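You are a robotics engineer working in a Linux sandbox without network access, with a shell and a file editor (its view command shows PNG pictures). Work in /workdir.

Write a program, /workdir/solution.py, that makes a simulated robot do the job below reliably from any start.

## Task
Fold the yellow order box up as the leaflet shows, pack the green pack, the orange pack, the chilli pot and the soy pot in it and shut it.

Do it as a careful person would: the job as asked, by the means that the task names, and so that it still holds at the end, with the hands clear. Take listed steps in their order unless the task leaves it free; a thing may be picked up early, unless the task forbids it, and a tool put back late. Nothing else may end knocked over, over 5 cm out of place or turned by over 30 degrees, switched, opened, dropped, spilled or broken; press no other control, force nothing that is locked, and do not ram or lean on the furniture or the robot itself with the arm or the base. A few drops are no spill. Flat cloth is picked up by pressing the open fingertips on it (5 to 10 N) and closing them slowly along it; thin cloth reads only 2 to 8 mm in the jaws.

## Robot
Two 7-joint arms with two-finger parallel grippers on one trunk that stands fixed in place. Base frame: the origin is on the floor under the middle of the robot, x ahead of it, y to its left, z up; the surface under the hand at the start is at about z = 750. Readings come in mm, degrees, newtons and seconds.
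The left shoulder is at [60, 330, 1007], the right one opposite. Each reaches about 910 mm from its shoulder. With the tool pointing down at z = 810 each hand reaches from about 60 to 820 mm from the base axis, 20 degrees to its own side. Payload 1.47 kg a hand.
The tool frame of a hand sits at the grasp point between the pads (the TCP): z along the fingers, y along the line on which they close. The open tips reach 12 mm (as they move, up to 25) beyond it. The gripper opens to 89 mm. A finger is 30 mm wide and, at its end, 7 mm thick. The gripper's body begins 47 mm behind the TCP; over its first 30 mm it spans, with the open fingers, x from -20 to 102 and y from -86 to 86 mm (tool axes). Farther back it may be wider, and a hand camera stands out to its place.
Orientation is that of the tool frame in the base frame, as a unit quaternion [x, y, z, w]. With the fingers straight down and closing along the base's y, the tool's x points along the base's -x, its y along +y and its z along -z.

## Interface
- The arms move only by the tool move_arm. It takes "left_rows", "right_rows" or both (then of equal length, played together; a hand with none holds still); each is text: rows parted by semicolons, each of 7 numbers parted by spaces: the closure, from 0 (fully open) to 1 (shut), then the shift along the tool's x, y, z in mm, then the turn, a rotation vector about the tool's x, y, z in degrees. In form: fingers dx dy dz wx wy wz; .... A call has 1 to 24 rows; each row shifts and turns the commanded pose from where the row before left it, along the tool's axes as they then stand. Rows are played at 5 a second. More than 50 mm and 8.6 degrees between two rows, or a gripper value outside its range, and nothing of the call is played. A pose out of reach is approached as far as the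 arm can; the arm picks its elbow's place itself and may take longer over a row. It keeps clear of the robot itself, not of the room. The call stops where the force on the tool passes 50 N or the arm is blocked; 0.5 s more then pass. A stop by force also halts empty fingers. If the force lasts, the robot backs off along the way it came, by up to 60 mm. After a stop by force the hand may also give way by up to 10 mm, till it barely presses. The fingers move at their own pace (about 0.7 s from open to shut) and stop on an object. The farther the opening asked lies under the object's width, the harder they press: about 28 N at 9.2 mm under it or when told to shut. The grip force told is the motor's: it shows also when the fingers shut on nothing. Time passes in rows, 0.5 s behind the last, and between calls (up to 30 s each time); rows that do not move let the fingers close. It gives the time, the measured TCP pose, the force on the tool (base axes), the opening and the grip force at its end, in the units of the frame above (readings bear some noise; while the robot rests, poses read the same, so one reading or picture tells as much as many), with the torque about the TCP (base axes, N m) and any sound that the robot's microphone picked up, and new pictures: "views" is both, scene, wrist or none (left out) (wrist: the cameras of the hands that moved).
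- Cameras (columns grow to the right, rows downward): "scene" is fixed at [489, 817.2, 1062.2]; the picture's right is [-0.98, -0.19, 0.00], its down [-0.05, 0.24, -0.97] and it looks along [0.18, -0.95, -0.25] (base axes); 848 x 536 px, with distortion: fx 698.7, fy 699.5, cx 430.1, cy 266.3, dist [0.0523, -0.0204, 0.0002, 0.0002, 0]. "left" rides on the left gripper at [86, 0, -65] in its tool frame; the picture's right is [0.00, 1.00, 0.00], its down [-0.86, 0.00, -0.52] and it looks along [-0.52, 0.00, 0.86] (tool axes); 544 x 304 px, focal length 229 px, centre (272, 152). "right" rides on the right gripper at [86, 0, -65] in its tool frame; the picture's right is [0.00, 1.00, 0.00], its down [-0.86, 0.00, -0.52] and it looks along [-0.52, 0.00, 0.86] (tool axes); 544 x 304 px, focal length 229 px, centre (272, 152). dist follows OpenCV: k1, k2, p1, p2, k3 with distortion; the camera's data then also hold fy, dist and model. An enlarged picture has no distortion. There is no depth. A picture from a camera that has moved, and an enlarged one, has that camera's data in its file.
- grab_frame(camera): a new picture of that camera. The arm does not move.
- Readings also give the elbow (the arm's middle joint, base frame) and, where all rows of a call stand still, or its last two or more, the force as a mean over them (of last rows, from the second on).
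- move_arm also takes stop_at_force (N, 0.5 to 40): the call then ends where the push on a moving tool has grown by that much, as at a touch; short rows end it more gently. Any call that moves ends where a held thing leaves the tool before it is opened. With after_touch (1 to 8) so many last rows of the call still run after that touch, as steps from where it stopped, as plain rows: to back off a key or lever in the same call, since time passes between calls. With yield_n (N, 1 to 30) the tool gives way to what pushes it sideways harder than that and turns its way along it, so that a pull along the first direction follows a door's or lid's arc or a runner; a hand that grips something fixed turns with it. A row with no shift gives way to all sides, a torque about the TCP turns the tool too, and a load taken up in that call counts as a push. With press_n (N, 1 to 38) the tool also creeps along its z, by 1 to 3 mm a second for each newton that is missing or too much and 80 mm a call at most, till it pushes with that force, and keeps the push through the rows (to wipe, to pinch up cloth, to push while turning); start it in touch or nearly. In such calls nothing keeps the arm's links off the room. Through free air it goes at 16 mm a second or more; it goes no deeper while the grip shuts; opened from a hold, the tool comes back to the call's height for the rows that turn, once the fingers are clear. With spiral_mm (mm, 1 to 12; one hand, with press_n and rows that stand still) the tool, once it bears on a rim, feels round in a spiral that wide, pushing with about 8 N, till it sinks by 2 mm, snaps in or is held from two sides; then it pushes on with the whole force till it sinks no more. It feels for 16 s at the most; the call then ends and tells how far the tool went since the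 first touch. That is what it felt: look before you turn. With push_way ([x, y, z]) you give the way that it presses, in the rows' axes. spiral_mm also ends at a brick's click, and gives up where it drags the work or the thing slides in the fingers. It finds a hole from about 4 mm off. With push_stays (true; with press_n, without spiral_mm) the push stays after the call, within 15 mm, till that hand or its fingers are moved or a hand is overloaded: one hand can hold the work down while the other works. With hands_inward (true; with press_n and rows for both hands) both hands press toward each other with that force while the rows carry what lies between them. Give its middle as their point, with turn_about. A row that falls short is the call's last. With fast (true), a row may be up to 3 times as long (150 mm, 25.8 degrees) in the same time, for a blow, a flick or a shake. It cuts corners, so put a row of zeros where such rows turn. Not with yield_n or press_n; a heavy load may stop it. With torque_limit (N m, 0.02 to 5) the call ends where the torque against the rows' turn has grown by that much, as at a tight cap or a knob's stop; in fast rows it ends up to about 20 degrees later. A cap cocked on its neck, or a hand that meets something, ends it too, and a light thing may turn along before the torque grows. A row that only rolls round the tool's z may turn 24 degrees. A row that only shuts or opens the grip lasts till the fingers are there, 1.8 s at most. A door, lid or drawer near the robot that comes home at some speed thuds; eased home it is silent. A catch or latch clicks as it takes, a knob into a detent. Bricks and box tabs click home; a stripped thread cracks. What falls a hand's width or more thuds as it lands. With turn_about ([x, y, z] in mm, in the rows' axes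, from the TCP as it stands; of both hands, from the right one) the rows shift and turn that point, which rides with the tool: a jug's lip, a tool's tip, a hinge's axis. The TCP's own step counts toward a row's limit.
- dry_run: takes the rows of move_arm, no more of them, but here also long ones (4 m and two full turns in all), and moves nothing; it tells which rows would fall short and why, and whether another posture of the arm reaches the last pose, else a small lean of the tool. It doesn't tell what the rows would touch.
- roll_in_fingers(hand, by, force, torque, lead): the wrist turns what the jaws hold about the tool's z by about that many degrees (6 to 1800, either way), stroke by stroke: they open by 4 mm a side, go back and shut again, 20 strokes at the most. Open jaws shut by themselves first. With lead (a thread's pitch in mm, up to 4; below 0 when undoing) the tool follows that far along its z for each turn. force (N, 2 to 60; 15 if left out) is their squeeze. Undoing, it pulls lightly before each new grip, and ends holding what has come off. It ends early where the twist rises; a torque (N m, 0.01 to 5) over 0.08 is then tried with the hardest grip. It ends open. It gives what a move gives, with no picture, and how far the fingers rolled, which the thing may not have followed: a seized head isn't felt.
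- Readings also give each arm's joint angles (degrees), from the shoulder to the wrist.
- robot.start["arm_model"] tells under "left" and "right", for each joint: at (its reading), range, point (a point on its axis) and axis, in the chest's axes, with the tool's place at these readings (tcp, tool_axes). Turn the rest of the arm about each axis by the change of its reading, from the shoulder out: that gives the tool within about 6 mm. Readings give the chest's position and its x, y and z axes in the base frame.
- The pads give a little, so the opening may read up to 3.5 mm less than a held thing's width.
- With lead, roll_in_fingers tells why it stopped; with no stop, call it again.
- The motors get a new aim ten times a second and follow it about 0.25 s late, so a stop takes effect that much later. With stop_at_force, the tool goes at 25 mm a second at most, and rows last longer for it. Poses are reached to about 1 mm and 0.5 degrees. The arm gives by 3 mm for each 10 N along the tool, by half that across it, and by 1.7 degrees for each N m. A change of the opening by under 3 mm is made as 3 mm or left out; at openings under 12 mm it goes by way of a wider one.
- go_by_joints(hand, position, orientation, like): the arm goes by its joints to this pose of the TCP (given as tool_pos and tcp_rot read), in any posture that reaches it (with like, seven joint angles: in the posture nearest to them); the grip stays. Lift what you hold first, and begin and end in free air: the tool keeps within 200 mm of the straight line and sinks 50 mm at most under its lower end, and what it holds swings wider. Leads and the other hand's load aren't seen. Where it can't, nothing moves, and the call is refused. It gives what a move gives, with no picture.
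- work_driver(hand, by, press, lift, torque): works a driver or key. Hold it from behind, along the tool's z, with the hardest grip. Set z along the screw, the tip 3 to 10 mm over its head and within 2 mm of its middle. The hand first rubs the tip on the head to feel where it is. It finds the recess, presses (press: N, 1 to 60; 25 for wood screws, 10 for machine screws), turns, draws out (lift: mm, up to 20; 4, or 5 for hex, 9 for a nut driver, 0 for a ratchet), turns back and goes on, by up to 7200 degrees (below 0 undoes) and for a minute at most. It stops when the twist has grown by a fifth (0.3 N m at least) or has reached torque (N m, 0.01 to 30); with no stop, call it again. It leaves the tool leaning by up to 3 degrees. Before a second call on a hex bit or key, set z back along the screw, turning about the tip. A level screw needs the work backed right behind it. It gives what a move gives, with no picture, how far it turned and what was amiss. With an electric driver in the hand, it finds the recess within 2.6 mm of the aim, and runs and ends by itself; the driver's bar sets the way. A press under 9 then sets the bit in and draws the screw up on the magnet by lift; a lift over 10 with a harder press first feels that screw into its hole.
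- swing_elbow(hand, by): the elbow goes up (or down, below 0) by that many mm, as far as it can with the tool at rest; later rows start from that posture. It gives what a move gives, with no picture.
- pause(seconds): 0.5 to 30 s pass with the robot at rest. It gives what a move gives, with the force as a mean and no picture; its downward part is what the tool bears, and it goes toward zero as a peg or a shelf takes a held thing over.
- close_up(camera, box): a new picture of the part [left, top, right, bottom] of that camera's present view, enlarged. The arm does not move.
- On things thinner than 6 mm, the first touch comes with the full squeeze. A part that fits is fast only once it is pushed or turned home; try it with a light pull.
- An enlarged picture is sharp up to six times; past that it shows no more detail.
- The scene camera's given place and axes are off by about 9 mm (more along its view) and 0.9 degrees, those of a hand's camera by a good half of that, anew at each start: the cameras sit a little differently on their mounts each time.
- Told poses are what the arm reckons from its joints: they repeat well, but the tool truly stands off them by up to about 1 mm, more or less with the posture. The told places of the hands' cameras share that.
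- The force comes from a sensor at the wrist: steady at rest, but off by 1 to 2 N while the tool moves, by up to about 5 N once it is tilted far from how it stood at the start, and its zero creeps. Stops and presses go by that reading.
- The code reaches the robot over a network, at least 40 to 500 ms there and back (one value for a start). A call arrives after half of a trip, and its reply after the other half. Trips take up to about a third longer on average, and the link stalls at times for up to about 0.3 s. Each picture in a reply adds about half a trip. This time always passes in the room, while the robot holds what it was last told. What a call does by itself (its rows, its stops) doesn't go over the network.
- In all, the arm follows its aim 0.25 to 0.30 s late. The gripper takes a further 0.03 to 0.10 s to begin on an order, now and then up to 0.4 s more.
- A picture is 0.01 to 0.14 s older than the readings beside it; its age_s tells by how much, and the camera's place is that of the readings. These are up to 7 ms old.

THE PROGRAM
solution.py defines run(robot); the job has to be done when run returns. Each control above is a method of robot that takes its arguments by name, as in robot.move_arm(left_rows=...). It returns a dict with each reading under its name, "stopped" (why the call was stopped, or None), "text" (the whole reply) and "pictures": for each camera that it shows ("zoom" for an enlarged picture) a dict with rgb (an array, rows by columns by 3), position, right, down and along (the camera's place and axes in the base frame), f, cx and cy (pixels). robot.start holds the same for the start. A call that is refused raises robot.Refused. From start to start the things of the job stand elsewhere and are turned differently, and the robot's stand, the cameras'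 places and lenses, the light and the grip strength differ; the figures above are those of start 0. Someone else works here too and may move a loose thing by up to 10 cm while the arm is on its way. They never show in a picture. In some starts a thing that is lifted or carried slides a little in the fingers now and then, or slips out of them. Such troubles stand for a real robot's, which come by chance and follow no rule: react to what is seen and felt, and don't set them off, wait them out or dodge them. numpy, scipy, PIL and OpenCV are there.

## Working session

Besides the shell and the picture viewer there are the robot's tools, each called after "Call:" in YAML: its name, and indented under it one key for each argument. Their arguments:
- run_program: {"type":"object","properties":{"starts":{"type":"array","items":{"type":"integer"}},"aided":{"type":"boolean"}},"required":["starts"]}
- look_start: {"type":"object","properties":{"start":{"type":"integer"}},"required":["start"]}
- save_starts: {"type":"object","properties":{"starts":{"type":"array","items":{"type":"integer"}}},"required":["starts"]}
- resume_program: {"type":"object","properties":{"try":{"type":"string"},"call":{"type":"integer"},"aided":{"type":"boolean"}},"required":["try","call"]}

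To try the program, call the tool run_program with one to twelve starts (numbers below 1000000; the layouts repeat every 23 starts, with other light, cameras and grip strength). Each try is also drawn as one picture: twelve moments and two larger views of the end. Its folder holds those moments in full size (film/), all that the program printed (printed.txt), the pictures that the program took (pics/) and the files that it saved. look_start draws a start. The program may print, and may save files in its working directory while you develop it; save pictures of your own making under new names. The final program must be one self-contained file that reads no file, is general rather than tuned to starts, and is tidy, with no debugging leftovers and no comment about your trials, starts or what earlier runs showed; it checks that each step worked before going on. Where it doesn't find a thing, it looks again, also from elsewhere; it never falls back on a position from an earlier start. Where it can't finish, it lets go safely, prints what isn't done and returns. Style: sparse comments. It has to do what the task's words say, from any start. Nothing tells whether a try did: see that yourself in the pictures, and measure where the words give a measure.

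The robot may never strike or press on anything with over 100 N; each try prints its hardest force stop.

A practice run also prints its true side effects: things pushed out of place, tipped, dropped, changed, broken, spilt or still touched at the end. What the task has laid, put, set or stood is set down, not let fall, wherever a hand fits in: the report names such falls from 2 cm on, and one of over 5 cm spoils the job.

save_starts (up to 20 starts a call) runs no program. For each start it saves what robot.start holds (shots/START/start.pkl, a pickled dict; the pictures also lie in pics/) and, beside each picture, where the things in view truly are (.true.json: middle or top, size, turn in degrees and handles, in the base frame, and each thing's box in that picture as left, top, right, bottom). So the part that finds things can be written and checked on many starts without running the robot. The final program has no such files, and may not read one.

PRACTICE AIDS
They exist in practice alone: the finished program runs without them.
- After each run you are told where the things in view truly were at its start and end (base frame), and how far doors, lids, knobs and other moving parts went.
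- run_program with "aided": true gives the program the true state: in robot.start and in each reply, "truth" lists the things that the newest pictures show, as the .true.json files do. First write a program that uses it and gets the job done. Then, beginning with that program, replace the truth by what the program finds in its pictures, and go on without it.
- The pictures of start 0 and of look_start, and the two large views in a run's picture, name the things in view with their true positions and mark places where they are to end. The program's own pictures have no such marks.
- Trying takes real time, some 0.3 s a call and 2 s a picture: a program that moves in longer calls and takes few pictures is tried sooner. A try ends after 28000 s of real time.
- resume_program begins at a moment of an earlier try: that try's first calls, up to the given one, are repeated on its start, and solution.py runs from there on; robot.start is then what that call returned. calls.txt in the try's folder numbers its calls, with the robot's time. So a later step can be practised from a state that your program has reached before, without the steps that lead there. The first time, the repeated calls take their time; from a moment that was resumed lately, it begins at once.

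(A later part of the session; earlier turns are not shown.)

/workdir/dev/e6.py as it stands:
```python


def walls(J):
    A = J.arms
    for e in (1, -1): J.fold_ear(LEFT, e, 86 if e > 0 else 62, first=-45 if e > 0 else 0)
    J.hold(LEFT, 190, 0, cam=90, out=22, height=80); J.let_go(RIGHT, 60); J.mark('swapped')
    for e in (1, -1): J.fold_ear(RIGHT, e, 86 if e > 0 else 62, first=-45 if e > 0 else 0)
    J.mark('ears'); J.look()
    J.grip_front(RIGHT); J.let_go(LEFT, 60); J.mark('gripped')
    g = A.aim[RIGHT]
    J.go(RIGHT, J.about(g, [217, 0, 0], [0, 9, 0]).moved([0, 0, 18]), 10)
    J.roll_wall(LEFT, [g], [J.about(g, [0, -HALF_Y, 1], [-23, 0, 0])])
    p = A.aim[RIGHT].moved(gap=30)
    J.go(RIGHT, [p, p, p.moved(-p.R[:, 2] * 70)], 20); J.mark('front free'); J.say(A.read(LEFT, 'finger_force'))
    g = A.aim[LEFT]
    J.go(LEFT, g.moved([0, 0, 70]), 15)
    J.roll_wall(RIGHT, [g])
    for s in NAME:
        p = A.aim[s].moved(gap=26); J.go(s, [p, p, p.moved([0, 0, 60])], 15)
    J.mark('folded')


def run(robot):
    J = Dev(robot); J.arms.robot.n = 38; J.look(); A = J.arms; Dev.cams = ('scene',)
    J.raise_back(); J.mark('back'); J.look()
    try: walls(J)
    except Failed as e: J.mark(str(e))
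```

```bash
cd /workdir && cat dev/sim.py && cat dev/t2.py dev/t4.py dev/t1.py && ls runs && ./lg 3
```

```text
# rough local replica of the box and two floating grippers, for checking geometry
import sys; sys.path.insert(0,'/workdir/dev')
import mujoco, copy
from lib import *
from PIL import Image
import kin
def nm(k): return k if isinstance(k,str) else NAME[k[1]]+' '+k[0]
def V(a): return ' '.join('%.6f'%v for v in np.ravel(a))
class Sim:
    class Refused(Exception): pass
    def __init__(s, x=460, y=0, yaw=-90, edge=387, keep=.55, m0=.13, mu=.9, mucard=.4, items=None):
        s.keep, s.m0 = keep, m0; meshes=[]; s.edge=edge
        def mesh(n,pts): meshes.append(f'<mesh name="{n}" vertex="{V(np.array(pts)/1000)}"/>'); return n
        def body(k):
            par,h,ax,o=PANELS[k]; ph=PANELS[par][1] if par else (0,0); n=nm(k)
            o=np.array(o,float)-h
            g=f'<geom name="{n}" type="mesh" mesh="{mesh(n,[(a,b,z) for a,b in o for z in (-1,1)])}" density="200" friction="{mucard}" contype="1" conaffinity="1"/>'
            kids=''.join(body(c) for c in PANELS if PANELS[c][0]==k)
            if par is None: return f'<body name="floor" pos="{x/1e3} {y/1e3} .751" euler="0 0 {yaw}"><freejoint/>{g}{kids}</body>'
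            return f'<body name="{n}" pos="{V(np.r_[np.subtract(h,ph),0]/1000)}"><joint name="{n}" axis="{ax[0]} {ax[1]} 0" range="-120 178" armature="3e-6" damping="6e-4"/>{g}{kids}</body>'
        box=body('floor'); hands=''; act=''; eq=''
        def bx(n,c,h,e='0 0 0',f=.5): return f'<geom name="{n}" type="box" pos="{V(np.array(c)/1e3)}" size="{V(np.array(h)/1e3)}" euler="{e}" mass="0.01" friction="{f}" contype="{ct}" conaffinity="{ca}"/>'
        def hull(n,p,f=.5): return f'<geom name="{n}" type="mesh" mesh="{mesh(n,p)}" mass="0.01" friction="{f}" contype="{ct}" conaffinity="{ca}"/>'
        for h,(ct,ca) in zip('LR',((2,5),(4,3))):
            fs=''
            for k,q in (('a',1),('b',-1)):
                pl=[(a*xx,q*yy,zz) for a in (1,-1) for xx,zz in ((15.5,-47),(15.5,-3),(14.6,-.9),(12.5,0)) for yy in (0,6.5)]
                fs+=f'<body name="{h}{k}"><inertial pos="0 0 0" mass=".1" diaginertia="1e-4 1e-4 1e-4"/><joint name="{h}{k}y" type="slide" axis="0 {q} 0" damping="80" armature="1"/><joint name="{h}{k}z" type="slide" axis="0 0 1" stiffness="50000" damping="300" armature="1"/>'+hull(f'{h} tip{k}',pl,mu)+bx(f'{h} thick{k}',(0,q*9.7,-28),(9,3.3,15),f=mu)+hull(f'{h} knuckle{k}',[(xx,q*yy,zz) for xx in (-14,14) for yy,zz in ((4,-41),(16,-41),(16,-52),(4,-73))])+hull(f'{h} link{k}',[(xx,q*yy,zz) for xx in (-7,7) for yy,zz in ((16,-43),(50,-64),(48,-80),(10,-75))])+'</body>'
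                act+=f'<position name="{h}{k}" joint="{h}{k}y" kp="6000" forcerange="-28 28"/>'
            eq+=f'<joint joint1="{h}ay" joint2="{h}by"/>'
            hands+=f'<body name="{h}"><inertial pos="0 0 0" mass="3" diaginertia=".01 .01 .01"/>'+''.join(f'<joint name="{h}{i}" type="slide" axis="{V(np.eye(3)[i])}" stiffness="{k}" damping="250"/>' for i,k in enumerate((6600,6600,3300)))+f'<joint name="{h}r" type="ball" stiffness="34" damping="1.2"/>'
            hands+=hull(f'{h} body',[(a*xx,b*yy,zz) for a in (1,-1) for b in (1,-1) for xx,yy,zz in ((24,50,-48),(27,52,-60),(38,46,-150),(38,38,-250))])+bx(f'{h} box',(-45,0,-104),(12,18,21))+bx(f'{h} cam',(96,0,-82),(14,16,14),'0 -31 0')+bx(f'{h} strut',(62,0,-108),(32,6,5),'0 -33 0')+fs+'</body>'
        its=''
        for n,(ix,iy,iyaw) in (items or {}).items():
            g='type="box" size=".025 .042 .0145" mass=".08"' if 'pack' in n else 'type="cylinder" size=".02 .0145" mass=".025"'
            its+=f'<body name="{n}" pos="{ix/1e3} {iy/1e3} .7645" euler="0 0 {iyaw}"><freejoint/><geom name="{n}" {g} friction=".4"/></body>'
        s.items=list(items or {})
        xml=f'''<mujoco><option timestep="0.001" integrator="implicitfast" cone="elliptic" impratio="20" noslip_iterations="2"/><default><geom solref="0.003 1" solimp="0.98 0.999 0.0005"/></default><asset>{''.join(meshes)}</asset><worldbody>
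<geom name="table" type="box" pos="{edge/1e3+.35} 0 .73" size=".35 .6 .02" friction=".33" priority="1"/><geom name="stand" type="box" pos="0 0 .7" size=".18 .4 .04"/>{box}{hands.replace('<body ','<body gravcomp="1" ')}{its}</worldbody><actuator>{act}</actuator><equality>{eq}</equality></mujoco>'''
        s.m=m=mujoco.MjModel.from_xml_string(xml); s.d=d=mujoco.MjData(m)
        s.keys=[k for k in PANELS if k!='floor']; s.j=np.array([m.joint(nm(k)).id for k in s.keys]); s.qa=m.jnt_qposadr[s.j]
        s.len=np.array([{'front':194,'back':192,'lid':181,'tuck':172}[k] if isinstance(k,str) else {'front ear':53,'back ear':53,'wing':108,'outer':120,'top':114,'inner':113}[k[0]] for k in s.keys])/194
        s.hi=np.zeros(len(s.keys)); s.lo=s.hi.copy(); s.latch={LEFT:False,RIGHT:False}
        s.cmd={h:Pose(FULL,[400,-h*200,1030],Place(0,0,0,-90).pose(h,0,0,0).R) for h in NAME}
        for h in NAME: s.set(h,s.cmd[h].tcp,s.cmd[h].R,FULL,True)
        s.q={h:kin.track(NAME[h],[45,0,-25,125,0,60,20],s.cmd[h].tcp,s.cmd[h].R,it=30) for h in NAME}; s.qs={h:[] for h in NAME}
        s.touch={}; s.frames=[]; s.creases(); mujoco.mj_step(m,d,50); s.start=s.reply()
    def set(s,h,p,R,gap,now=False):
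        m,d,H=s.m,s.d,NAME[h][0].upper(); a=m.joint(H+'0').qposadr[0]
        v=np.r_[p/1e3,Rot.from_matrix(R).as_quat(scalar_first=True)]; m.qpos_spring[a:a+7]=v
        if now: d.qpos[a:a+7]=v
        for k in 'ab':
            d.actuator(H+k).ctrl=gap/2e3 if gap>.5 else -.005; b=m.joint(H+k+'y').qposadr[0]
            if now: d.qpos[b]=gap/2e3
            m.qpos_spring[b+1]=reach(d.qpos[b]*2e3)/1e3
            if now: d.qpos[b+1]=m.qpos_spring[b+1]
    def creases(s):
        q=np.degrees(s.d.qpos[s.qa]); s.hi=np.maximum(s.hi,q); s.lo=np.minimum(s.lo,q)
        f=lambda a:np.maximum(s.keep*a-3,.1*a)
        rest=f(s.hi)-f(-s.lo); a=np.maximum(np.maximum(s.hi,-s.lo),2)
        k=s.m0*s.len*np.tanh(a/14)/np.radians(a-f(a))
        for h in NAME:
            i=[s.keys.index((n,h)) for n in ('outer','top','inner')]
            if abs(q[i[0]]-90)<7 and abs(q[i[1]]+q[i[2]]-180)<5: s.latch[h]=True
            if s.latch[h]: rest[i]=90; k[i]=3
        s.m.jnt_stiffness[s.j]=k; s.m.qpos_spring[s.qa]=np.radians(rest)
    def angles(s): return {nm(k):round(float(np.degrees(s.d.qpos[a])),1) for k,a in zip(s.keys,s.qa)}
    def place(s):
        b=s.d.body('floor'); R=b.xmat.reshape(3,3); return b.xpos*1e3, np.degrees(np.arctan2(R[1,0],R[0,0])), np.degrees(np.arccos(min(1,R[2,2])))
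    def force(s,h):
        a=s.m.joint(NAME[h][0].upper()+'0'); return -(s.d.qfrc_passive[a.dofadr[0]:a.dofadr[0]+3]-s.d.qfrc_gravcomp[a.dofadr[0]:a.dofadr[0]+3])
    def reply(s,stopped=None):
        r={'stopped':stopped,'clock':round(s.d.time,1),'text':'','pictures':{}}
        for h,n in NAME.items():
            H=n[0].upper(); b=s.d.body(H)
            r.update({n+'_tool_pos':b.xpos*1e3,n+'_tcp_rot':b.xquat[[1,2,3,0]].copy(),n+'_force':s.force(h),n+'_opening':max(0,float(s.d.joint(H+'ay').qpos[0]*2e3)),n+'_finger_force':abs(float(s.d.actuator(H+'a').force[0])),n+'_wrist_torque':np.zeros(3),n+'_joint angles':s.q[h].copy()})
        c,yaw,tilt=s.place()
        r['truth']=[{'name':'yellow order box','centre':list(c),'yaw':yaw,'tilt':tilt}]+[{'name':k,'now':v} for k,v in s.angles().items()]
        for n in s.items:
            b=s.d.body(n); R=b.xmat.reshape(3,3); r['truth'].append({'name':n,'centre':list(b.xpos*1e3),'yaw':np.degrees(np.arctan2(R[1,0],R[0,0]))})
        return r
    def tick(s):
        s.creases(); mujoco.mj_step(s.m,s.d,20); f=np.zeros(6); tot={}
        for i,g in enumerate(s.d.contact.geom):
            a,b=sorted((s.m.geom(g[0]).name,s.m.geom(g[1]).name))
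            if a[0] in 'LR' or 'table' not in (a,b):
                mujoco.mj_contactForce(s.m,s.d,i,f); tot[a,b]=tot.get((a,b),0)+f[0]
        for k,v in tot.items(): s.touch[k]=max(s.touch.get(k,0),v)
    def move_arm(s,left_rows=None,right_rows=None,views=None,stop_at_force=None,**kw):
        rows={h:[np.array(r.split(),float) for r in t.split(';')] for h,t in ((LEFT,left_rows),(RIGHT,right_rows)) if t}
        f0={h:s.force(h).copy() for h in rows}; stopped=None
        for i in range(len(next(iter(rows.values())))):
            st={h:(s.cmd[h].tcp,s.cmd[h].R,s.cmd[h].gap) for h in rows}
            n=max(10,int(max(np.linalg.norm(r[i][1:4]) for r in rows.values())*2)) if stop_at_force else 10
            for h,r in rows.items(): assert np.linalg.norm(r[i][1:4])<=50 and (np.linalg.norm(r[i][4:])<=8.6 or np.abs(r[i][4:6]).max()<.01)
            for k in range(1,n+1):
                for h,r in rows.items():
                    p,R,g=st[h]; r=r[i]; t=k/n; g2=g+t*((1-r[0])*FULL-g); R2=R@turn(r[4:]*t); p2=p+R@r[1:4]*t
                    s.cmd[h]=Pose(g2,p2+R2[:,2]*reach(g2),R2); s.set(h,p2,R2,g2)
                    if k%3==1 or k==n: s.q[h]=kin.track(NAME[h],s.q[h],p2,R2,it=3); s.qs[h].append(s.q[h])
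                s.tick()
                if any(np.linalg.norm(s.force(h))>50 for h in rows): stopped='force'
                if stop_at_force and any(np.linalg.norm(s.force(h)-f0[h])>stop_at_force+.5 for h in rows) and (i or k>3): stopped='the force on the tool changed by as much as was asked'
                if stopped: break
            if stopped: break
        if stopped:
            for h in rows:
                b=s.d.body(NAME[h][0].upper()); c=s.cmd[h]; s.cmd[h]=Pose(c.gap,b.xpos*1e3+c.R[:,2]*reach(c.gap),c.R)
        return s.pause(.5,stopped)
    def pause(s,seconds,stopped=None):
        for _ in range(int(seconds*50)):
            for h,c in s.cmd.items(): s.set(h,c.tcp,c.R,c.gap)
            s.tick()
        return s.reply(stopped)
    def grab_frame(s,camera): return s.reply()
    def save(s): return (copy.copy(s.d),s.m.qpos_spring.copy(),s.hi.copy(),s.lo.copy(),dict(s.latch),dict(s.cmd),dict(s.q))
    def load(s,t): s.d=copy.copy(t[0]); s.m.qpos_spring[:]=t[1]; s.hi,s.lo,s.latch,s.cmd=t[2].copy(),t[3].copy(),dict(t[4]),dict(t[5]); s.q=dict(t[6]); s.start=s.reply()
    def render(s,eye,look,f=520,w=360,h=270):
        eye=np.array(eye)/1e3; a=np.array(look)/1e3-eye; a/=np.linalg.norm(a); r=np.cross(a,[0,0,1]); r/=np.linalg.norm(r); dn=np.cross(a,r)
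        u,v=np.meshgrid((np.arange(w)-w/2)/f,(np.arange(h)-h/2)/f); D=(a+u[...,None]*r+v[...,None]*dn).reshape(-1,3); D/=np.linalg.norm(D,axis=1)[:,None]
        gid=np.zeros(w*h,np.int32); dist=np.zeros(w*h); nor=np.zeros(w*h*3)
        nor=nor.reshape(-1,3); m,d=s.m,s.d
        for i in range(w*h): mujoco.mj_ray(m,d,eye,D[i],None,1,-1,gid[i:i+1],nor[i])
        col=np.array([(90,120,220) if n[0]=='L' else (220,100,100) if n[0]=='R' else (170,170,170) if n in('table','stand') else (60,180,80) if n in s.items else (250,200,50) for n in (s.m.geom(i).name for i in range(s.m.ngeom))]+[(255,255,255)])
        im=col[gid]*(.55+.45*np.abs(nor.reshape(-1,3)@[-.45,.3,.84]))[:,None]; im=im.reshape(h,w,3); G=gid.reshape(h,w)
        im[1:,1:][(G[1:,1:]!=G[:-1,1:])|(G[1:,1:]!=G[1:,:-1])]*=.4
        return im.astype(np.uint8)
def sheet(frames,path,n=4):
    frames=list(frames); frames+=[frames[0]*0]*(-len(frames)%n)
    Image.fromarray(np.vstack([np.hstack(frames[i:i+n]) for i in range(0,len(frames),n)])).save(path)
import sys; sys.path.insert(0,'/workdir/dev')
from sim import *
import pickle
exec(open('/workdir/dev/ops.py').read()); exec(open('/workdir/dev/dbg.py').read()); exec(open('/workdir/dev/e6.py').read())
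S=Sim(387+85,0,-90); J=Dev(S)
for k,hi,lo in (('front',124,0),('back',160,0),(('back ear',-1),0,-47),(('back ear',1),0,-47)):
    i=S.keys.index(k); S.hi[i]=hi; S.lo[i]=lo; S.d.qpos[S.qa[i]]=np.radians(.55*(hi+lo)-3*np.sign(hi+lo))
S.pause(1); J.look()
J.hold(RIGHT,190,0,cam=90,out=22)
f=J.fold_ear
def fe(s,e,*a,**k):
    f(s,e,*a,**k); S.lo[:]=0
J.fold_ear=fe
try: walls(J)
except Failed as e: print(e)
pickle.dump(S.save(),open('/workdir/tmp/s2.pkl','wb'))
import sys; sys.path.insert(0,'/workdir/dev')
from sim import *
exec(open('/workdir/dev/ops.py').read()); exec(open('/workdir/dev/dbg.py').read())
for hi,lo,dx,dy in ((155,-40,0,0),(155,-40,3,3),(155,-40,-3,-3),(162,-60,0,0),(168,-75,0,0)):
    S=Sim(387+85,0,-90); J=Dev(S)
    for k,h,l in (('front',124,0),('back',hi,0),(('back ear',-1),0,lo)):
        i=S.keys.index(k); S.hi[i]=h; S.lo[i]=l; S.d.qpos[S.qa[i]]=np.radians(.55*(h+l)-3*np.sign(h+l))
    S.pause(1); J.look(); J.box=Place(J.box.origin[0]+dx,J.box.origin[1]+dy,750,-90)
    J.hold(RIGHT,190,0,cam=90,out=22); Dev.ang={}
    J.fold_ear(LEFT,1,79,first=-35)
import sys; sys.path.insert(0,'/workdir/dev')
from sim import *
import pickle
exec(open('/workdir/dev/ops.py').read()); exec(open('/workdir/dev/dbg.py').read())
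if __name__=='__main__':
    S=Sim(387+85,0,-90); J=Dev(S); J.shots=[]; J.look()
    for op in (J.start_back_crease,J.raise_front,J.raise_back):
        op(); J.mark(op.__name__); J.look()
    pickle.dump(S.save(),open('/workdir/tmp/s1.pkl','wb'))
    sheet(J.shots,'/workdir/tmp/a.png')
003_start7
004_start36
005_start36
006_start36
007_start36
008_start36
009_start36
010_start36
011_start36
012_start36
013_start36
014_start36
015_start36
016_start36
017_start36
018_start36
== runs/016_start36 calls 151
from None
46 under lid:  | box [ 0 -2  0] 0 tilt 0 rF[ 0 -3 14] | err [2 5] J7 [-26, 51] relb -165 t 83
49 back pushed: back=127 lid=2 | box [ 0 -2  0] 0 tilt 0 lF[0 0 1] rF[ 0 -4 16] | err [2 5] J7 [4, 51] relb -165 t 90
51 140: back=137 | box [ 0 -2  0] 0 tilt 0 lF[0 2 1] rF[ 0 -4 15] | err [1 5] J7 [4, 51] relb -165 t 91
53 148: back=144 Rbe=-5 Lbe=-5 | box [ 0 -2  0] 0 tilt 0 lF[-1  2  5] rF[ 0 -4 15] | err [4 5] J7 [4, 51] relb -165 t 92
55 153: back=148 Rbe=-12 Lbe=-12 | box [ 0 -2  0] 0 tilt 0 lF[0 2 8] rF[ 0 -4 15] | err [7 5] J7 [3, 51] relb -165 t 94
57 157: back=151 Rbe=-20 Lbe=-20 | box [ 0 -2  0] 0 tilt 0 lF[-1  1 12] rF[ 0 -4 15] | err [8 5] J7 [3, 51] relb -165 t 95
59 160: back=154 Lbe=-28 Rbe=-28 | box [ 0 -2  0] 0 tilt 0 lF[-1  0 14] rF[ 0 -4 15] | err [9 5] J7 [3, 51] relb -165 t 96
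61 162: back=156 Lbe=-35 Rbe=-35 | box [ 0 -2  0] 0 tilt 0 lF[-2 -2 17] rF[ 0 -4 15] | err [10  5] J7 [3, 51] relb -165 t 97
63 164: back=158 Lbe=-45 Rbe=-45 | box [ 0 -2  0] 0 tilt 0 lF[-3 -1 21] rF[ 0 -3 15] | err [13  5] J7 [2, 51] relb -165 t 98
66 back: Rbe=-21 Lbe=-21 | box [-1 -5  0] 1 tilt 0 rF[ 1 -4 15] | err [2 5] J7 [-15, 51] relb -165 t 103
70 ear pushed: Lbe=149 back=80 | box [0 0 0] 0 tilt 0 rF[ 0 -4 15] | err [2 5] J7 [-11, 51] relb -165 t 111
74 ear pushed: Lfe=154 front=59 Lbe=76 | box [0 0 0] 0 tilt 0 rF[ 0 -3 15] | err [2 5] J7 [22, 51] relb -165 t 120
STOP 78 stopped in row 4 (right hand): the held thing left the tool; the commanded pose is now the measured one
80 swapped: Lfe=78 | box [0 0 0] -1 tilt 0 lF[-1 -3 12] | err [5 1] J7 [60, 59] relb -191 t 128
83 ear pushed: Rbe=150 | box [0 0 0] -1 tilt 0 lF[ 0 -3 12] | err [5 0] J7 [60, -5] relb -194 t 135
87 ear pushed: Rfe=157 front=55 Rbe=76 | box [-5  8  0] 1 tilt 0 lF[-5  0 10] | err [7 1] J7 [60, 21] relb -231 t 143
89 ears: Rfe=80 | box [-4  8  0] 1 tilt 0 lF[-5  0 11] | err [7 1] J7 [60, 28] relb -314 t 145
STOP 93 stopped in row 3 (left hand): the held thing left the tool; the commanded pose is now the measured one
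95 gripped: front=65 | box [-1  0  0] 0 tilt 0 rF[-1  0  3] | err [0 1] J7 [69, 98] relb -315 t 154
99 under: Ltop=2 front=52 Louter=3 Router=4 | box [ 0 -1 28] 0 tilt 14 | err [1 1] J7 [-72, 106] relb -361 t 162
102 up: Linner=6 front=65 Ltop=6 Louter=86 Lbe=88 Lfe=88 Router=1 | box [0 0 0] 0 tilt 0 rF[ 0 -1  2] | err [1 1] J7 [-145, 96] relb -315 t 167
105 130: Ltop=27 Louter=89 Lbe=90 Lfe=90 front=88 back=76 | box [-1  1  0] 0 tilt 0 lF[2 0 7] rF[ 3 -1  6] | err [3 1] J7 [-106, 100] relb -340 t 172
107 pinched: Ltop=51 back=78 | box [-2  1  0] 0 tilt 0 lF[-2 -4 21] rF[-1  0  3] | err [9 1] J7 [-100, 100] relb -340 t 175
109 z: Ltop=54 | box [-1  1  0] 0 tilt 0 lF[-1 -4 22] rF[-1  0  4] | err [10  1] J7 [-95, 100] relb -340 t 176
111 z: Ltop=57 back=80 | box [-1  1  0] 0 tilt 0 lF[-1 -4 22] rF[-2  1  1] | err [10  1] J7 [-95, 100] relb -341 t 177
113 z: Ltop=55 | box [-1  1  0] 0 tilt 0 lF[ 0 -3 23] rF[-3  2 -1] | err [10  1] J7 [-95, 100] relb -341 t 178
115 z: Ltop=58 | box [-1  1  0] 0 tilt 0 lF[-1 -3 27] rF[-2  1  2] | err [13  1] J7 [-95, 100] relb -341 t 179
117 z: Ltop=61 back=82 | box [-1  1  0] 0 tilt 0 lF[-1 -4 33] rF[-1  1  2] | err [15  1] J7 [-94, 100] relb -340 t 180
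119 latched: Ltop=54 | box [0 1 0] 0 tilt 0 rF[ 1 -1  5] | err [2 1] J7 [-94, 100] relb -340 t 184
121 front free:  | box [0 0 0] 0 tilt 0 | err [1 1] J7 [-94, 79] relb -275 t 188
16.9
125 under: Router=3 | box [-2  1 17] 0 tilt 10 | err [1 1] J7 [-94, -72] relb -372 t 194
128 up: Rtop=28 Rfe=75 | box [0 1 0] 0 tilt 0 | err [ 1 21] J7 [-92, -152] relb -312 t 198
130 130:  | box [0 1 0] 0 tilt 0 | err [ 1 96] J7 [-92, -153] relb -311 t 199
132 pinched:  | box [0 1 0] 0 tilt 0 | err [ 1 90] J7 [-92, -151] relb -314 t 202
134 z:  | box [0 1 0] 0 tilt 0 | err [ 1 90] J7 [-92, -153] relb -314 t 203
136 z:  | box [0 1 0] 0 tilt 0 | err [ 1 90] J7 [-92, -154] relb -314 t 204
138 z:  | box [0 1 0] 0 tilt 0 | err [ 1 90] J7 [-92, -155] relb -314 t 205
140 z:  | box [0 1 0] 0 tilt 0 | err [ 1 89] J7 [-92, -153] relb -314 t 207
142 z:  | box [0 1 0] 0 tilt 0 | err [ 1 89] J7 [-92, -154] relb -314 t 208
144 z:  | box [0 1 0] 0 tilt 0 | err [ 1 89] J7 [-92, -155] relb -314 t 210
146 z:  | box [0 1 0] 0 tilt 0 | err [ 1 91] J7 [-92, -155] relb -314 t 211
148 latched:  | box [0 1 0] 0 tilt 0 | err [ 1 96] J7 [-92, -137] relb -316 t 216
151 folded: Ltop=42 front=81 | box [-18   0  29] -1 tilt 13 | err [  1 109] J7 [-93, -56] relb -267 t 221
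== runs/017_start36 calls 119
== runs/018_start36 calls 126
from None
48 under lid:  | box [ 0 -3  0] 0 tilt 0 rF[ 0 -3 13] | err [1 5] J -17,65,-1 75,56,50 t 88
51 back pushed: back=127 lid=2 | box [ 0 -3  0] 0 tilt 0 lF[-1  1  1] rF[-1 -4 14] | err [2 5] J -26,77,38 75,56,50 t 95
53 140: back=137 | box [ 0 -3  0] 0 tilt 0 rF[ 1 -3 13] | err [2 5] J -26,75,38 75,56,50 t 96
55 155: back=148 Rbe=-11 Lbe=-11 | box [ 0 -3  0] 0 tilt 0 lF[-1  2 12] rF[ 1 -3 13] | err [9 5] J -26,73,39 75,56,50 t 98
57 162: back=154 Rbe=-25 Lbe=-25 | box [ 0 -3  0] 0 tilt 0 lF[-4  0 21] rF[ 1 -3 13] | err [12  5] J -27,73,39 75,56,50 t 100
59 164: back=156 Lbe=-36 Rbe=-36 | box [ 0 -3  0] 0 tilt 0 lF[-4 -1 24] rF[ 1 -3 13] | err [14  5] J -27,72,39 75,56,50 t 101
61 165: back=160 Lbe=-49 Rbe=-49 lid=0 | box [ 0 -3  0] 0 tilt 0 lF[-5 -1 28] rF[ 1 -3 12] | err [17  5] J -28,71,39 75,56,50 t 102
63 166: back=166 Lbe=-72 Rbe=-72 lid=-4 | box [ 0 -3  0] 0 tilt 0 lF[-5 -3 31] rF[ 1 -2 12] | err [19  5] J -28,70,39 75,56,50 t 103
65 167: Lbe=-78 Rbe=-80 lid=-2 | box [ 0 -3  0] 0 tilt 0 lF[-8 -5 42] rF[ 1 -2 12] | err [23  5] J -28,70,39 75,56,50 t 104
68 back: Rbe=-39 Lbe=-39 lid=0 | box [-1 -7  0] 1 tilt 0 rF[ 0 -3 15] | err [1 5] J -11,85,14 75,56,50 t 110
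73 ear pushed: Lbe=-4 Router=2 Lwing=-6 back=142 | box [15 -6  3] 3 tilt 2 lF[-12  -2   3] rF[ 6  0 11] | err [7 8] J -13,-11,72 76,55,50 t 123
77 ear pushed: Router=0 Lbe=0 Lwing=1 | box [15 -9  0] 4 tilt 0 rF[ 3  0 10] | err [1 6] J -13,15,81 76,55,50 t 132
STOP 81 stopped in row 3 (right hand): the held thing left the tool; the commanded pose is now the measured one
83 swapped:  | box [15 -9  0] 4 tilt 0 lF[-2 -4 14] | err [4 0] J -15,28,105 66,57,58 t 142
86 ear pushed: Rbe=0 back=135 Lbe=-5 Rwing=-100 | box [  9 -32   0] -3 tilt 0 lF[-5 -1 11] rF[ 2 -1  2] | err [5 1] J -16,26,105 116,40,-5 t 151
90 ear pushed: front=51 back=97 | box [ 10 -32   0] -3 tilt 0 lF[-4  0 10] | err [5 0] J -16,26,105 85,46,20 t 160
92 ears: Rwing=-49 | box [ 10 -32   0] -3 tilt 0 lF[-5 -1 10] | err [5 1] J -16,26,105 63,45,27 t 161
STOP 96 stopped in row 3 (left hand): the held thing left the tool; the commanded pose is now the measured one
98 gripped: front=65 | box [-1  0  0] 0 tilt 0 rF[ 1 -1  3] | err [1 1] J -8,34,102 28,-50,69 t 170
103 under: Linner=-2 front=50 Louter=-2 Router=2 Rtop=3 Rinner=3 back=90 | box [ 0 -2 37] 0 tilt 17 | err [0 1] J -38,40,15 21,-46,70 t 180
105 lowered: Linner=9 front=65 Louter=24 Lbe=-9 Rtop=1 | box [1 1 0] 0 tilt 0 | err [1 1] J -38,40,16 28,-50,69 t 182
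107 up: Linner=6 Ltop=7 Louter=85 Lbe=-18 | box [1 1 0] 0 tilt 0 | err [0 1] J -62,29,71 28,-51,69 t 186
110 90: Ltop=75 Linner=12 Louter=92 front=88 Lfe=-26 Lbe=-13 | box [1 0 0] 0 tilt 0 rF[0 0 2] | err [1 2] J -25,11,53 48,-4,71 t 191
112 150: Louter=89 Lfe=-30 back=77 | box [1 0 0] 0 tilt 0 rF[ 3 -1  4] | err [1 2] J -13,2,46 47,-4,71 t 194
114 pinched:  | box [-1  0  1] 0 tilt 0 lF[ 3 -1  1] rF[-3  0  1] | err [4 2] J -13,0,45 47,-4,70 t 196
117 z: Louter=87 front=85 Lfe=-25 | box [ 5 14  0] -3 tilt 0 lF[  0 -20  41] rF[-2 12 -4] | err [18  9] J -8,-26,54 48,-7,71 t 201
120 latched: Ltop=160 Louter=84 front=88 Lfe=-27 Lbe=-10 | box [0 0 1] 0 tilt 0 lF[-2  1  1] rF[ 2 -1  4] | err [3 1] J -14,1,46 47,-4,70 t 206
122 front free: Lfe=-14 front=66 | box [2 0 1] 0 tilt 1 lF[-1  0  4] | err [4 1] J -14,1,46 43,13,78 t 209
22.3
STOP 125 stopped in row 3 (right hand): the arm was blocked; the commanded pose is now the measured one
126 the right hand was stopped: stopped in row 3 (right hand): the arm was blocked; the commanded pose is now the measured one: Louter=73 Lbe=-8 Rinner=6 Rtop=8 | box [-3 -1 42] -1 tilt 16 | err [0 0] J -10,15,40 6,28,-18 t 218cat: runs/017_start36/log.txt: No such file or directory
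```

View /workdir/start0/pics/000_scene.png

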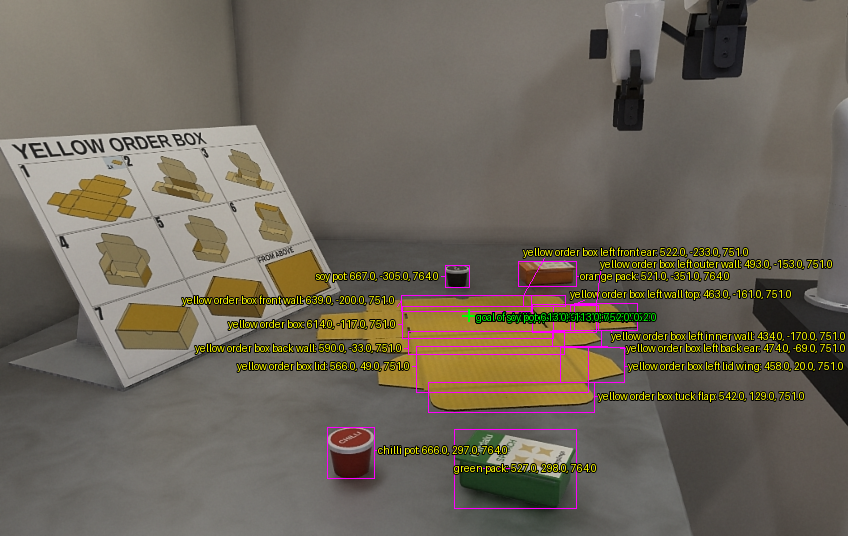

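```bash
cd /workdir && sed -i 's/86 if e > 0 else 62, first=-45 if e > 0 else 0/81 if e > 0 else 62, 152, first=-35 if e > 0 else 0/' dev/e6.py && ./mk dev/lib.py dev/ops.py dev/dbg.py dev/e6.py && time python3 dev/t2.py
```

```text
ear pushed: front=65 back=72 Lbe=158 Rbe=-22 Router=-3 | box [ 2 -6  3] 2 tilt 0 lF[-2 -1  0] rF[ 3  1 15] | R tip/Rinner 9, L tip/Lbe 6, Rfe/Router 4, L body/Lwing 4
ear pushed: front=63 back=84 Lfe=144 Lbe=85 Rbe=-10 Router=0 | box [7 1 0] 0 tilt 0 rF[ 3  0 15] | L tip/Lfe 30
swapped: front=65 Lfe=76 Rbe=-2 | box [7 1 0] 0 tilt 0 lF[ 0  0 14] | L tip/Linner 8
ear pushed: back=73 Rbe=159 | box [ 6 -4  0] -1 tilt 0 lF[-1  0 14] | R tip/Rbe 2
ear pushed: front=61 back=84 Rfe=148 Rbe=84 | box [-6  3  0] 0 tilt 0 lF[-3  0 15] | R tip/Rfe 34
ears: front=65 Rfe=78 | box [-6  3  0] 0 tilt 0 lF[-2  0 15] | 
gripped:  | box [0 0 0] 0 tilt 0 rF[0 0 1] | R tip/front 39 [r J5 54..131 J6 12..49 J7 -8..36]
under: front=49 back=79 | box [ 5  0 30] -2 tilt 17 |  [r J5 123..131 J6 25..32 J7 -8..-2]
lowered: front=65 back=83 Louter=19 Ltop=11 Linner=10 | box [0 1 0] -0 tilt 0 rF[1 0 4] |  [r J5 123..131 J6 25..32 J7 -8..-2]
up: Lfe=86 Lbe=88 Louter=81 | box [0 1 0] 0 tilt 0 rF[ 1 -1  4] |  [l J5 -41..70 J6 20..61 J7 -56..61]
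90: front=88 Lfe=90 Louter=89 Ltop=69 Linner=22 | box [0 0 0] 0 tilt 0 lF[0 1 2] rF[ 0 -1  4] | L tip/Linner 3 [l J5 -42..-39 J6 16..21 J7 61..70] [r J5 82..129 J6 24..34 J7 -6..45]
150: back=86 Lbe=90 Ltop=98 Linner=60 | box [0 0 0] 0 tilt 0 lF[1 0 1] rF[-1 -2  4] | L tip/Louter 3 [l J5 -49..-42 J6 10..16 J7 70..78]
pinched: Ltop=84 Linner=91 | box [-1  0  0] 0 tilt 0 lF[2 0 1] rF[-2  0  4] | Lfe/Linner 8, Lbe/Linner 6, L tip/Louter 31, L tip/Linner 32, floor/Linner 77 [l J5 -50..-49 J6 9..10 J7 78..78]
z: Linner=94 | box [0 0 0] -0 tilt 0 lF[ 0  0 41] rF[ 0 -1  2] |  [l J5 -118..-50 J6 7..14 J7 77..150]
latched: Linner=97 | box [0 0 0] 0 tilt 0 lF[-3  0  1] rF[ 3 -1  3] |  [l J5 -118..-49 J6 6..14 J7 77..150]
front free: front=85 Ltop=82 | box [0 0 0] 0 tilt 0 | 
under:  | box [ 0 -4 67] -0 tilt 5 | Lfe/Linner 18, Lbe/Linner 19, R tip/Rfe 8, Lfe/Ltop 7, R linkb/Rinner 5 [l J5 -49..-38 J6 9..22 J7 65..77]
lowered: back=84 Router=21 Rtop=8 Rinner=8 | box [0 0 2] -0 tilt 2 lF[0 0 3] | R knuckleb/Rinner 1, R tip/Rinner 2 [l J5 -49..-38 J6 9..22 J7 65..77]
up: Rfe=89 Rbe=89 Router=83 | box [0 2 2] 0 tilt 1 |  [r J5 -38..69 J6 20..58 J7 -54..60]
90: Router=89 Rtop=69 Rinner=22 | box [0 4 2] 0 tilt 1 rF[0 0 2] | R tip/Rinner 3 [r J5 -42..-37 J6 17..21 J7 60..71]
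150: Rtop=85 Rinner=74 | box [0 4 1] -0 tilt 1 | Rfe/Rtop 5, R tip/Router 4 [r J5 -51..-42 J6 11..17 J7 71..80]
pinched: Rinner=91 | box [1 4 2] 0 tilt 0 lF[ 2  0 -2] rF[-2  0  2] | R tip/Router 30, R tip/Rinner 32, Rfe/Rinner 6, Rbe/Rinner 5, floor/Rinner 70 [r J5 -52..-51 J6 11..11 J7 80..80]
z: Rtop=83 Rinner=96 | box [0 4 1] -0 tilt 0 lF[-2  0 -3] rF[ 2  3 37] | floor/Rinner 158, Lfe/Linner 34, Lbe/Linner 36, Rbe/Rtop 5, Rfe/Rtop 5 [r J5 -115..-51 J6 9..16 J7 79..146]
latched: Rinner=98 | box [0 3 1] -0 tilt 1 lF[-4  0 -1] rF[4 0 2] | Lfe/Ltop 8, Lbe/Ltop 4 [r J5 -115..-51 J6 9..16 J7 79..146]
folded: Rinner=93 | box [0 3 0] 0 tilt 0 |  [l J5 -49..-39 J6 9..20 J7 66..77] [r J5 -51..-38 J6 11..21 J7 66..79]
real	0m27.527s
user	0m27.560s
sys	0m0.083s
```

Call:
resume_program:
  try: "010_start36"
  call: 38
  aided: true

```text
start 36: the program ran to its end; ended at 253 s after 108 calls; force stops 0; side effects: none; picture: runs/019_start36/film.png
truly, at the start (base frame, mm): yellow order box middle [567.0, 32.0, 751.0], turned -98.0 degrees; green pack middle [517.0, 317.0, 764.0], turned -77.0 degrees; yellow order box inside top [571.0, 32.0, 752.0], turned -98.0 degrees; orange pack middle [537.0, -335.0, 764.0], turned -116.0 degrees; chilli pot middle [674.0, 298.0, 764.0], turned -80.0 degrees; soy pot middle [646.0, -359.0, 764.0], turned -61.0 degrees; yellow order box left front ear middle [501.0, 165.0, 751.0], turned to -0.0 degrees (shut 90.0, open 0.0); yellow order box front wall middle [481.0, 45.0, 751.0], turned to 0.0 degrees (shut 90.0, open 0.0); yellow order box left outer wall middle [586.0, 158.0, 751.0], turned to -0.0 degrees (shut 90.0, open 0.0); yellow order box left wall top middle [590.0, 189.0, 751.0], turned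 to 0.0 degrees (shut 90.0, open 0.0); yellow order box left inner wall middle [595.0, 219.0, 751.0], turned to 0.0 degrees (shut 90.0, open 0.0); yellow order box right inner wall middle [539.0, -154.0, 751.0], turned to 0.0 degrees (shut 90.0, open 0.0); yellow order box right front ear middle [465.0, -75.0, 751.0], turned to -0.0 degrees (shut 90.0, open 0.0); yellow order box right wall top middle [544.0, -124.0, 751.0], turned to 0.0 degrees (shut 90.0, open 0.0); yellow order box right outer wall middle [548.0, -93.0, 751.0], turned to -0.0 degrees (shut 90.0, open 0.0); yellow order box left back ear middle [670.0, 140.0, 751.0], turned to 0.0 degrees (shut 90.0, open 0.0)
truly, at the end (base frame, mm): yellow order box middle [489.0, 10.0, 751.0], turned -92.0 degrees; green pack middle [517.0, 317.0, 764.0], turned -77.0 degrees; yellow order box inside top [493.0, 10.0, 752.0], turned -92.0 degrees; orange pack middle [537.0, -335.0, 764.0], turned -116.0 degrees; chilli pot middle [674.0, 298.0, 764.0], turned -80.0 degrees; soy pot middle [646.0, -359.0, 764.0], turned -61.0 degrees; yellow order box left wall top middle [493.0, 106.0, 808.0], turned to 84.0 degrees (shut 90.0, open 0.0); yellow order box left lid wing middle [557.0, 119.0, 867.0], turned to 0.0 degrees (shut 90.0, open 0.0); yellow order box left inner wall middle [492.0, 103.0, 781.0], turned to 95.3 degrees (shut 90.0, open 0.0); yellow order box right lid wing middle [549.0, -104.0, 867.0], turned to 0.0 degrees (shut 90.0, open 0.0); yellow order box left outer wall middle [493.0, 108.0, 780.0], turned to 89.5 degrees (shut 90.0, open 0.0); yellow order box left front ear middle [459.0, 107.0, 779.0], turned to 89.5 degrees (shut 90.0, open 0.0); yellow order box right front ear middle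 [445.0, -102.0, 779.0], turned to 46.6 degrees (shut 90.0, open 0.0); yellow order box left back ear middle [527.0, 105.0, 779.0], turned to 89.5 degrees (shut 90.0, open 0.0); yellow order box right back ear middle [521.0, -94.0, 779.0], turned to 74.7 degrees (shut 90.0, open 0.0); yellow order box right outer wall middle [485.0, -117.0, 751.0], turned to 0.1 degrees (shut 90.0, open 0.0)
truly, parts that move: yellow order box left front ear turns from 90 (shut) to 0 (open) degrees: -0 at the start, -0 to 147.4 on the way, 89.5 at the end; yellow order box front wall turns from 90 (shut) to 0 (open) degrees: 0 at the start, 0 to 88 on the way, 88 at the end; yellow order box left outer wall turns from 90 (shut) to 0 (open) degrees: -0 at the start, -10.3 to 90.5 on the way, 89.5 at the end; yellow order box left wall top turns from 90 (shut) to 0 (open) degrees: 0 at the start, -2.7 to 86.3 on the way, 84 at the end; yellow order box left inner wall turns from 90 (shut) to 0 (open) degrees: 0 at the start, -2 to 128.3 on the way, 95.3 at the end; yellow order box right inner wall turns from 90 (shut) to 0 (open) degrees: 0 at the start, -0.6 to 13.5 on the way, -0.6 at the end; yellow order box right front ear turns from 90 (shut) to 0 (open) degrees: -0 at the start, -0 to 147.1 on the way, 46.6 at the end; yellow order box right wall top turns from 90 (shut) to 0 (open) degrees: 0 at the start, -0.3 to 35.6 on the way, 35.6 at the end
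```

```bash
cd /workdir && ./lg
```

```text
== runs/019_start36 calls 146
from None
48 under lid:  | box [ 0 -3  0] 0 tilt 0 rF[ 0 -3 13] | err [1 5] J -17,65,-1 75,56,50 t 88
51 back pushed: back=127 lid=2 | box [ 0 -3  0] 0 tilt 0 lF[0 2 0] rF[ 0 -3 13] | err [3 5] J -26,77,38 75,56,50 t 95
53 140: back=137 | box [ 0 -3  0] 0 tilt 0 lF[0 1 2] rF[ 1 -3 13] | err [1 5] J -26,75,39 75,56,50 t 97
55 155: back=149 Rbe=-12 Lbe=-12 | box [ 0 -3  0] 0 tilt 0 lF[-2  2 14] rF[ 1 -3 13] | err [8 5] J -26,73,39 75,56,50 t 99
57 162: back=154 Rbe=-26 Lbe=-26 | box [ 0 -3  0] 0 tilt 0 lF[-3  1 21] rF[ 1 -3 13] | err [11  5] J -27,72,39 75,56,50 t 101
59 164: back=157 Lbe=-36 Rbe=-36 | box [ 0 -3  0] 0 tilt 0 lF[-5  0 25] rF[ 1 -3 12] | err [14  5] J -27,71,39 75,56,50 t 102
62 back: Rbe=-17 Lbe=-17 | box [-1 -5  0] 1 tilt 0 rF[ 1 -3 13] | err [1 5] J -12,85,14 75,56,50 t 108
68 ear pushed: Lbe=151 back=77 | box [ 0 -2  0] 0 tilt 0 rF[ 1 -3 13] | err [0 5] J -13,-12,79 75,56,50 t 123
72 ear pushed: Lfe=147 Lbe=77 front=60 | box [ 0 -1  0] 0 tilt 0 rF[ 1 -2 13] | err [1 5] J -19,17,85 75,55,50 t 132
STOP 76 stopped in row 4 (right hand): the held thing left the tool; the commanded pose is now the measured one
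78 swapped: Lfe=75 | box [ 0 -1  0] 0 tilt 0 lF[ 0 -2 14] | err [5 2] J -18,27,106 65,57,58 t 141
82 ear pushed: Rbe=147 back=79 | box [ 0 -1  0] 0 tilt 0 lF[ 0 -2 14] | err [5 1] J -18,27,106 118,50,4 t 151
86 ear pushed: Rfe=147 Rbe=75 front=57 | box [-10   6   0] 1 tilt 0 lF[-4  0 12] | err [6 1] J -18,27,106 88,54,20 t 160
88 ears: Rfe=74 | box [-10   6   0] 1 tilt 0 lF[-5  0 12] | err [6 1] J -18,27,106 69,54,24 t 161
STOP 92 stopped in row 3 (left hand): the held thing left the tool; the commanded pose is now the measured one
94 gripped: front=65 | box [-1  1  0] 0 tilt 0 rF[ 1 -1  3] | err [1 1] J -10,34,104 129,52,22 t 171
99 under: Linner=-2 front=50 Router=4 Rtop=2 Rinner=2 back=75 | box [ 1 -1 35] 0 tilt 18 lF[-2  0  0] rF[ 2 -1  0] | err [1 1] J -38,40,16 127,58,19 t 180
101 lowered: Linner=8 front=65 Louter=25 Router=1 | box [0 1 0] 0 tilt 0 rF[ 1 -1  3] | err [1 1] J -38,39,17 129,52,22 t 183
103 up: Linner=5 Ltop=6 Lfe=88 Louter=87 Lbe=89 | box [0 1 0] 0 tilt 0 rF[1 0 3] | err [1 1] J -60,29,69 129,52,22 t 186
106 90: Ltop=47 Linner=45 Louter=90 Lfe=90 front=88 Lbe=96 | box [-1  0  0] 0 tilt 0 lF[-1  0  2] rF[1 0 4] | err [1 1] J -65,27,81 98,63,47 t 192
108 150: Ltop=24 Linner=115 Lbe=90 | box [-1  0  0] 0 tilt 0 lF[ 2 -4 18] rF[0 1 3] | err [10  1] J -77,27,91 98,63,47 t 194
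110 pinched: Ltop=48 | box [-1  0  0] 0 tilt 0 lF[-2  1  4] rF[0 0 4] | err [2 1] J -78,26,91 98,63,47 t 197
113 z: Ltop=58 front=86 back=83 | box [4 8 0] -3 tilt 0 lF[ 2 -4  8] rF[0 7 0] | err [5 4] J -119,35,128 100,61,47 t 206
115 z:  | box [4 8 0] -3 tilt 0 lF[ 1 -5 13] rF[0 7 0] | err [7 4] J -119,35,128 100,62,47 t 207
117 z: Ltop=64 | box [4 8 0] -3 tilt 0 lF[-1 -6 20] rF[0 7 0] | err [9 4] J -118,35,128 100,62,47 t 208
119 z: Ltop=72 | box [4 8 0] -3 tilt 0 lF[-2 -9 25] rF[0 7 0] | err [11  4] J -118,35,127 100,61,47 t 210
121 z: Ltop=86 | box [4 8 0] -3 tilt 0 lF[ -3 -11  31] rF[0 7 0] | err [13  4] J -117,35,127 100,61,47 t 211
SOUND 122 ['heard: click, click'] ['stopped', 'text', 'clock', 'chest position', 'chest axes', 'heard', 'truth', 'pictures']
124 latched: front=88 | box [0 0 0] 0 tilt 0 lF[-2  0  0] rF[2 0 4] | err [1 1] J -77,25,90 98,63,47 t 216
126 front free: back=87 | box [1 0 0] 0 tilt 0 | err [1 0] J -77,25,90 86,64,50 t 220
27.8
131 under: Rfe=46 | box [-2  1 68] 0 tilt 1 lF[-3  0  0] rF[4 0 0] | err [2 1] J -46,24,65 43,32,-38 t 230
133 lowered: Rinner=14 Rtop=35 Router=5 | box [2 0 4] 0 tilt 2 rF[ 1  0 -1] | err [2 1] J -75,23,89 45,33,-38 t 232
135 up: Rinner=-1 | box [1 0 0] 0 tilt 0 | err [1 1] J -75,24,89 -16,16,47 t 235
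137 90: Router=0 | box [1 0 0] 0 tilt 0 | err [1 1] J -75,24,89 -64,30,87 t 240
139 150:  | box [1 0 0] 0 tilt 0 | err [1 1] J -75,24,89 -76,31,96 t 242
141 pinched:  | box [1 0 0] 0 tilt 0 | err [1 1] J -75,24,89 -76,31,96 t 244
143 latched:  | box [1 0 0] 0 tilt 0 | err [1 1] J -75,24,89 -75,30,96 t 248
146 folded: Ltop=84 | box [1 0 0] 0 tilt 0 | err [1 1] J -36,18,59 -52,28,78 t 253
```

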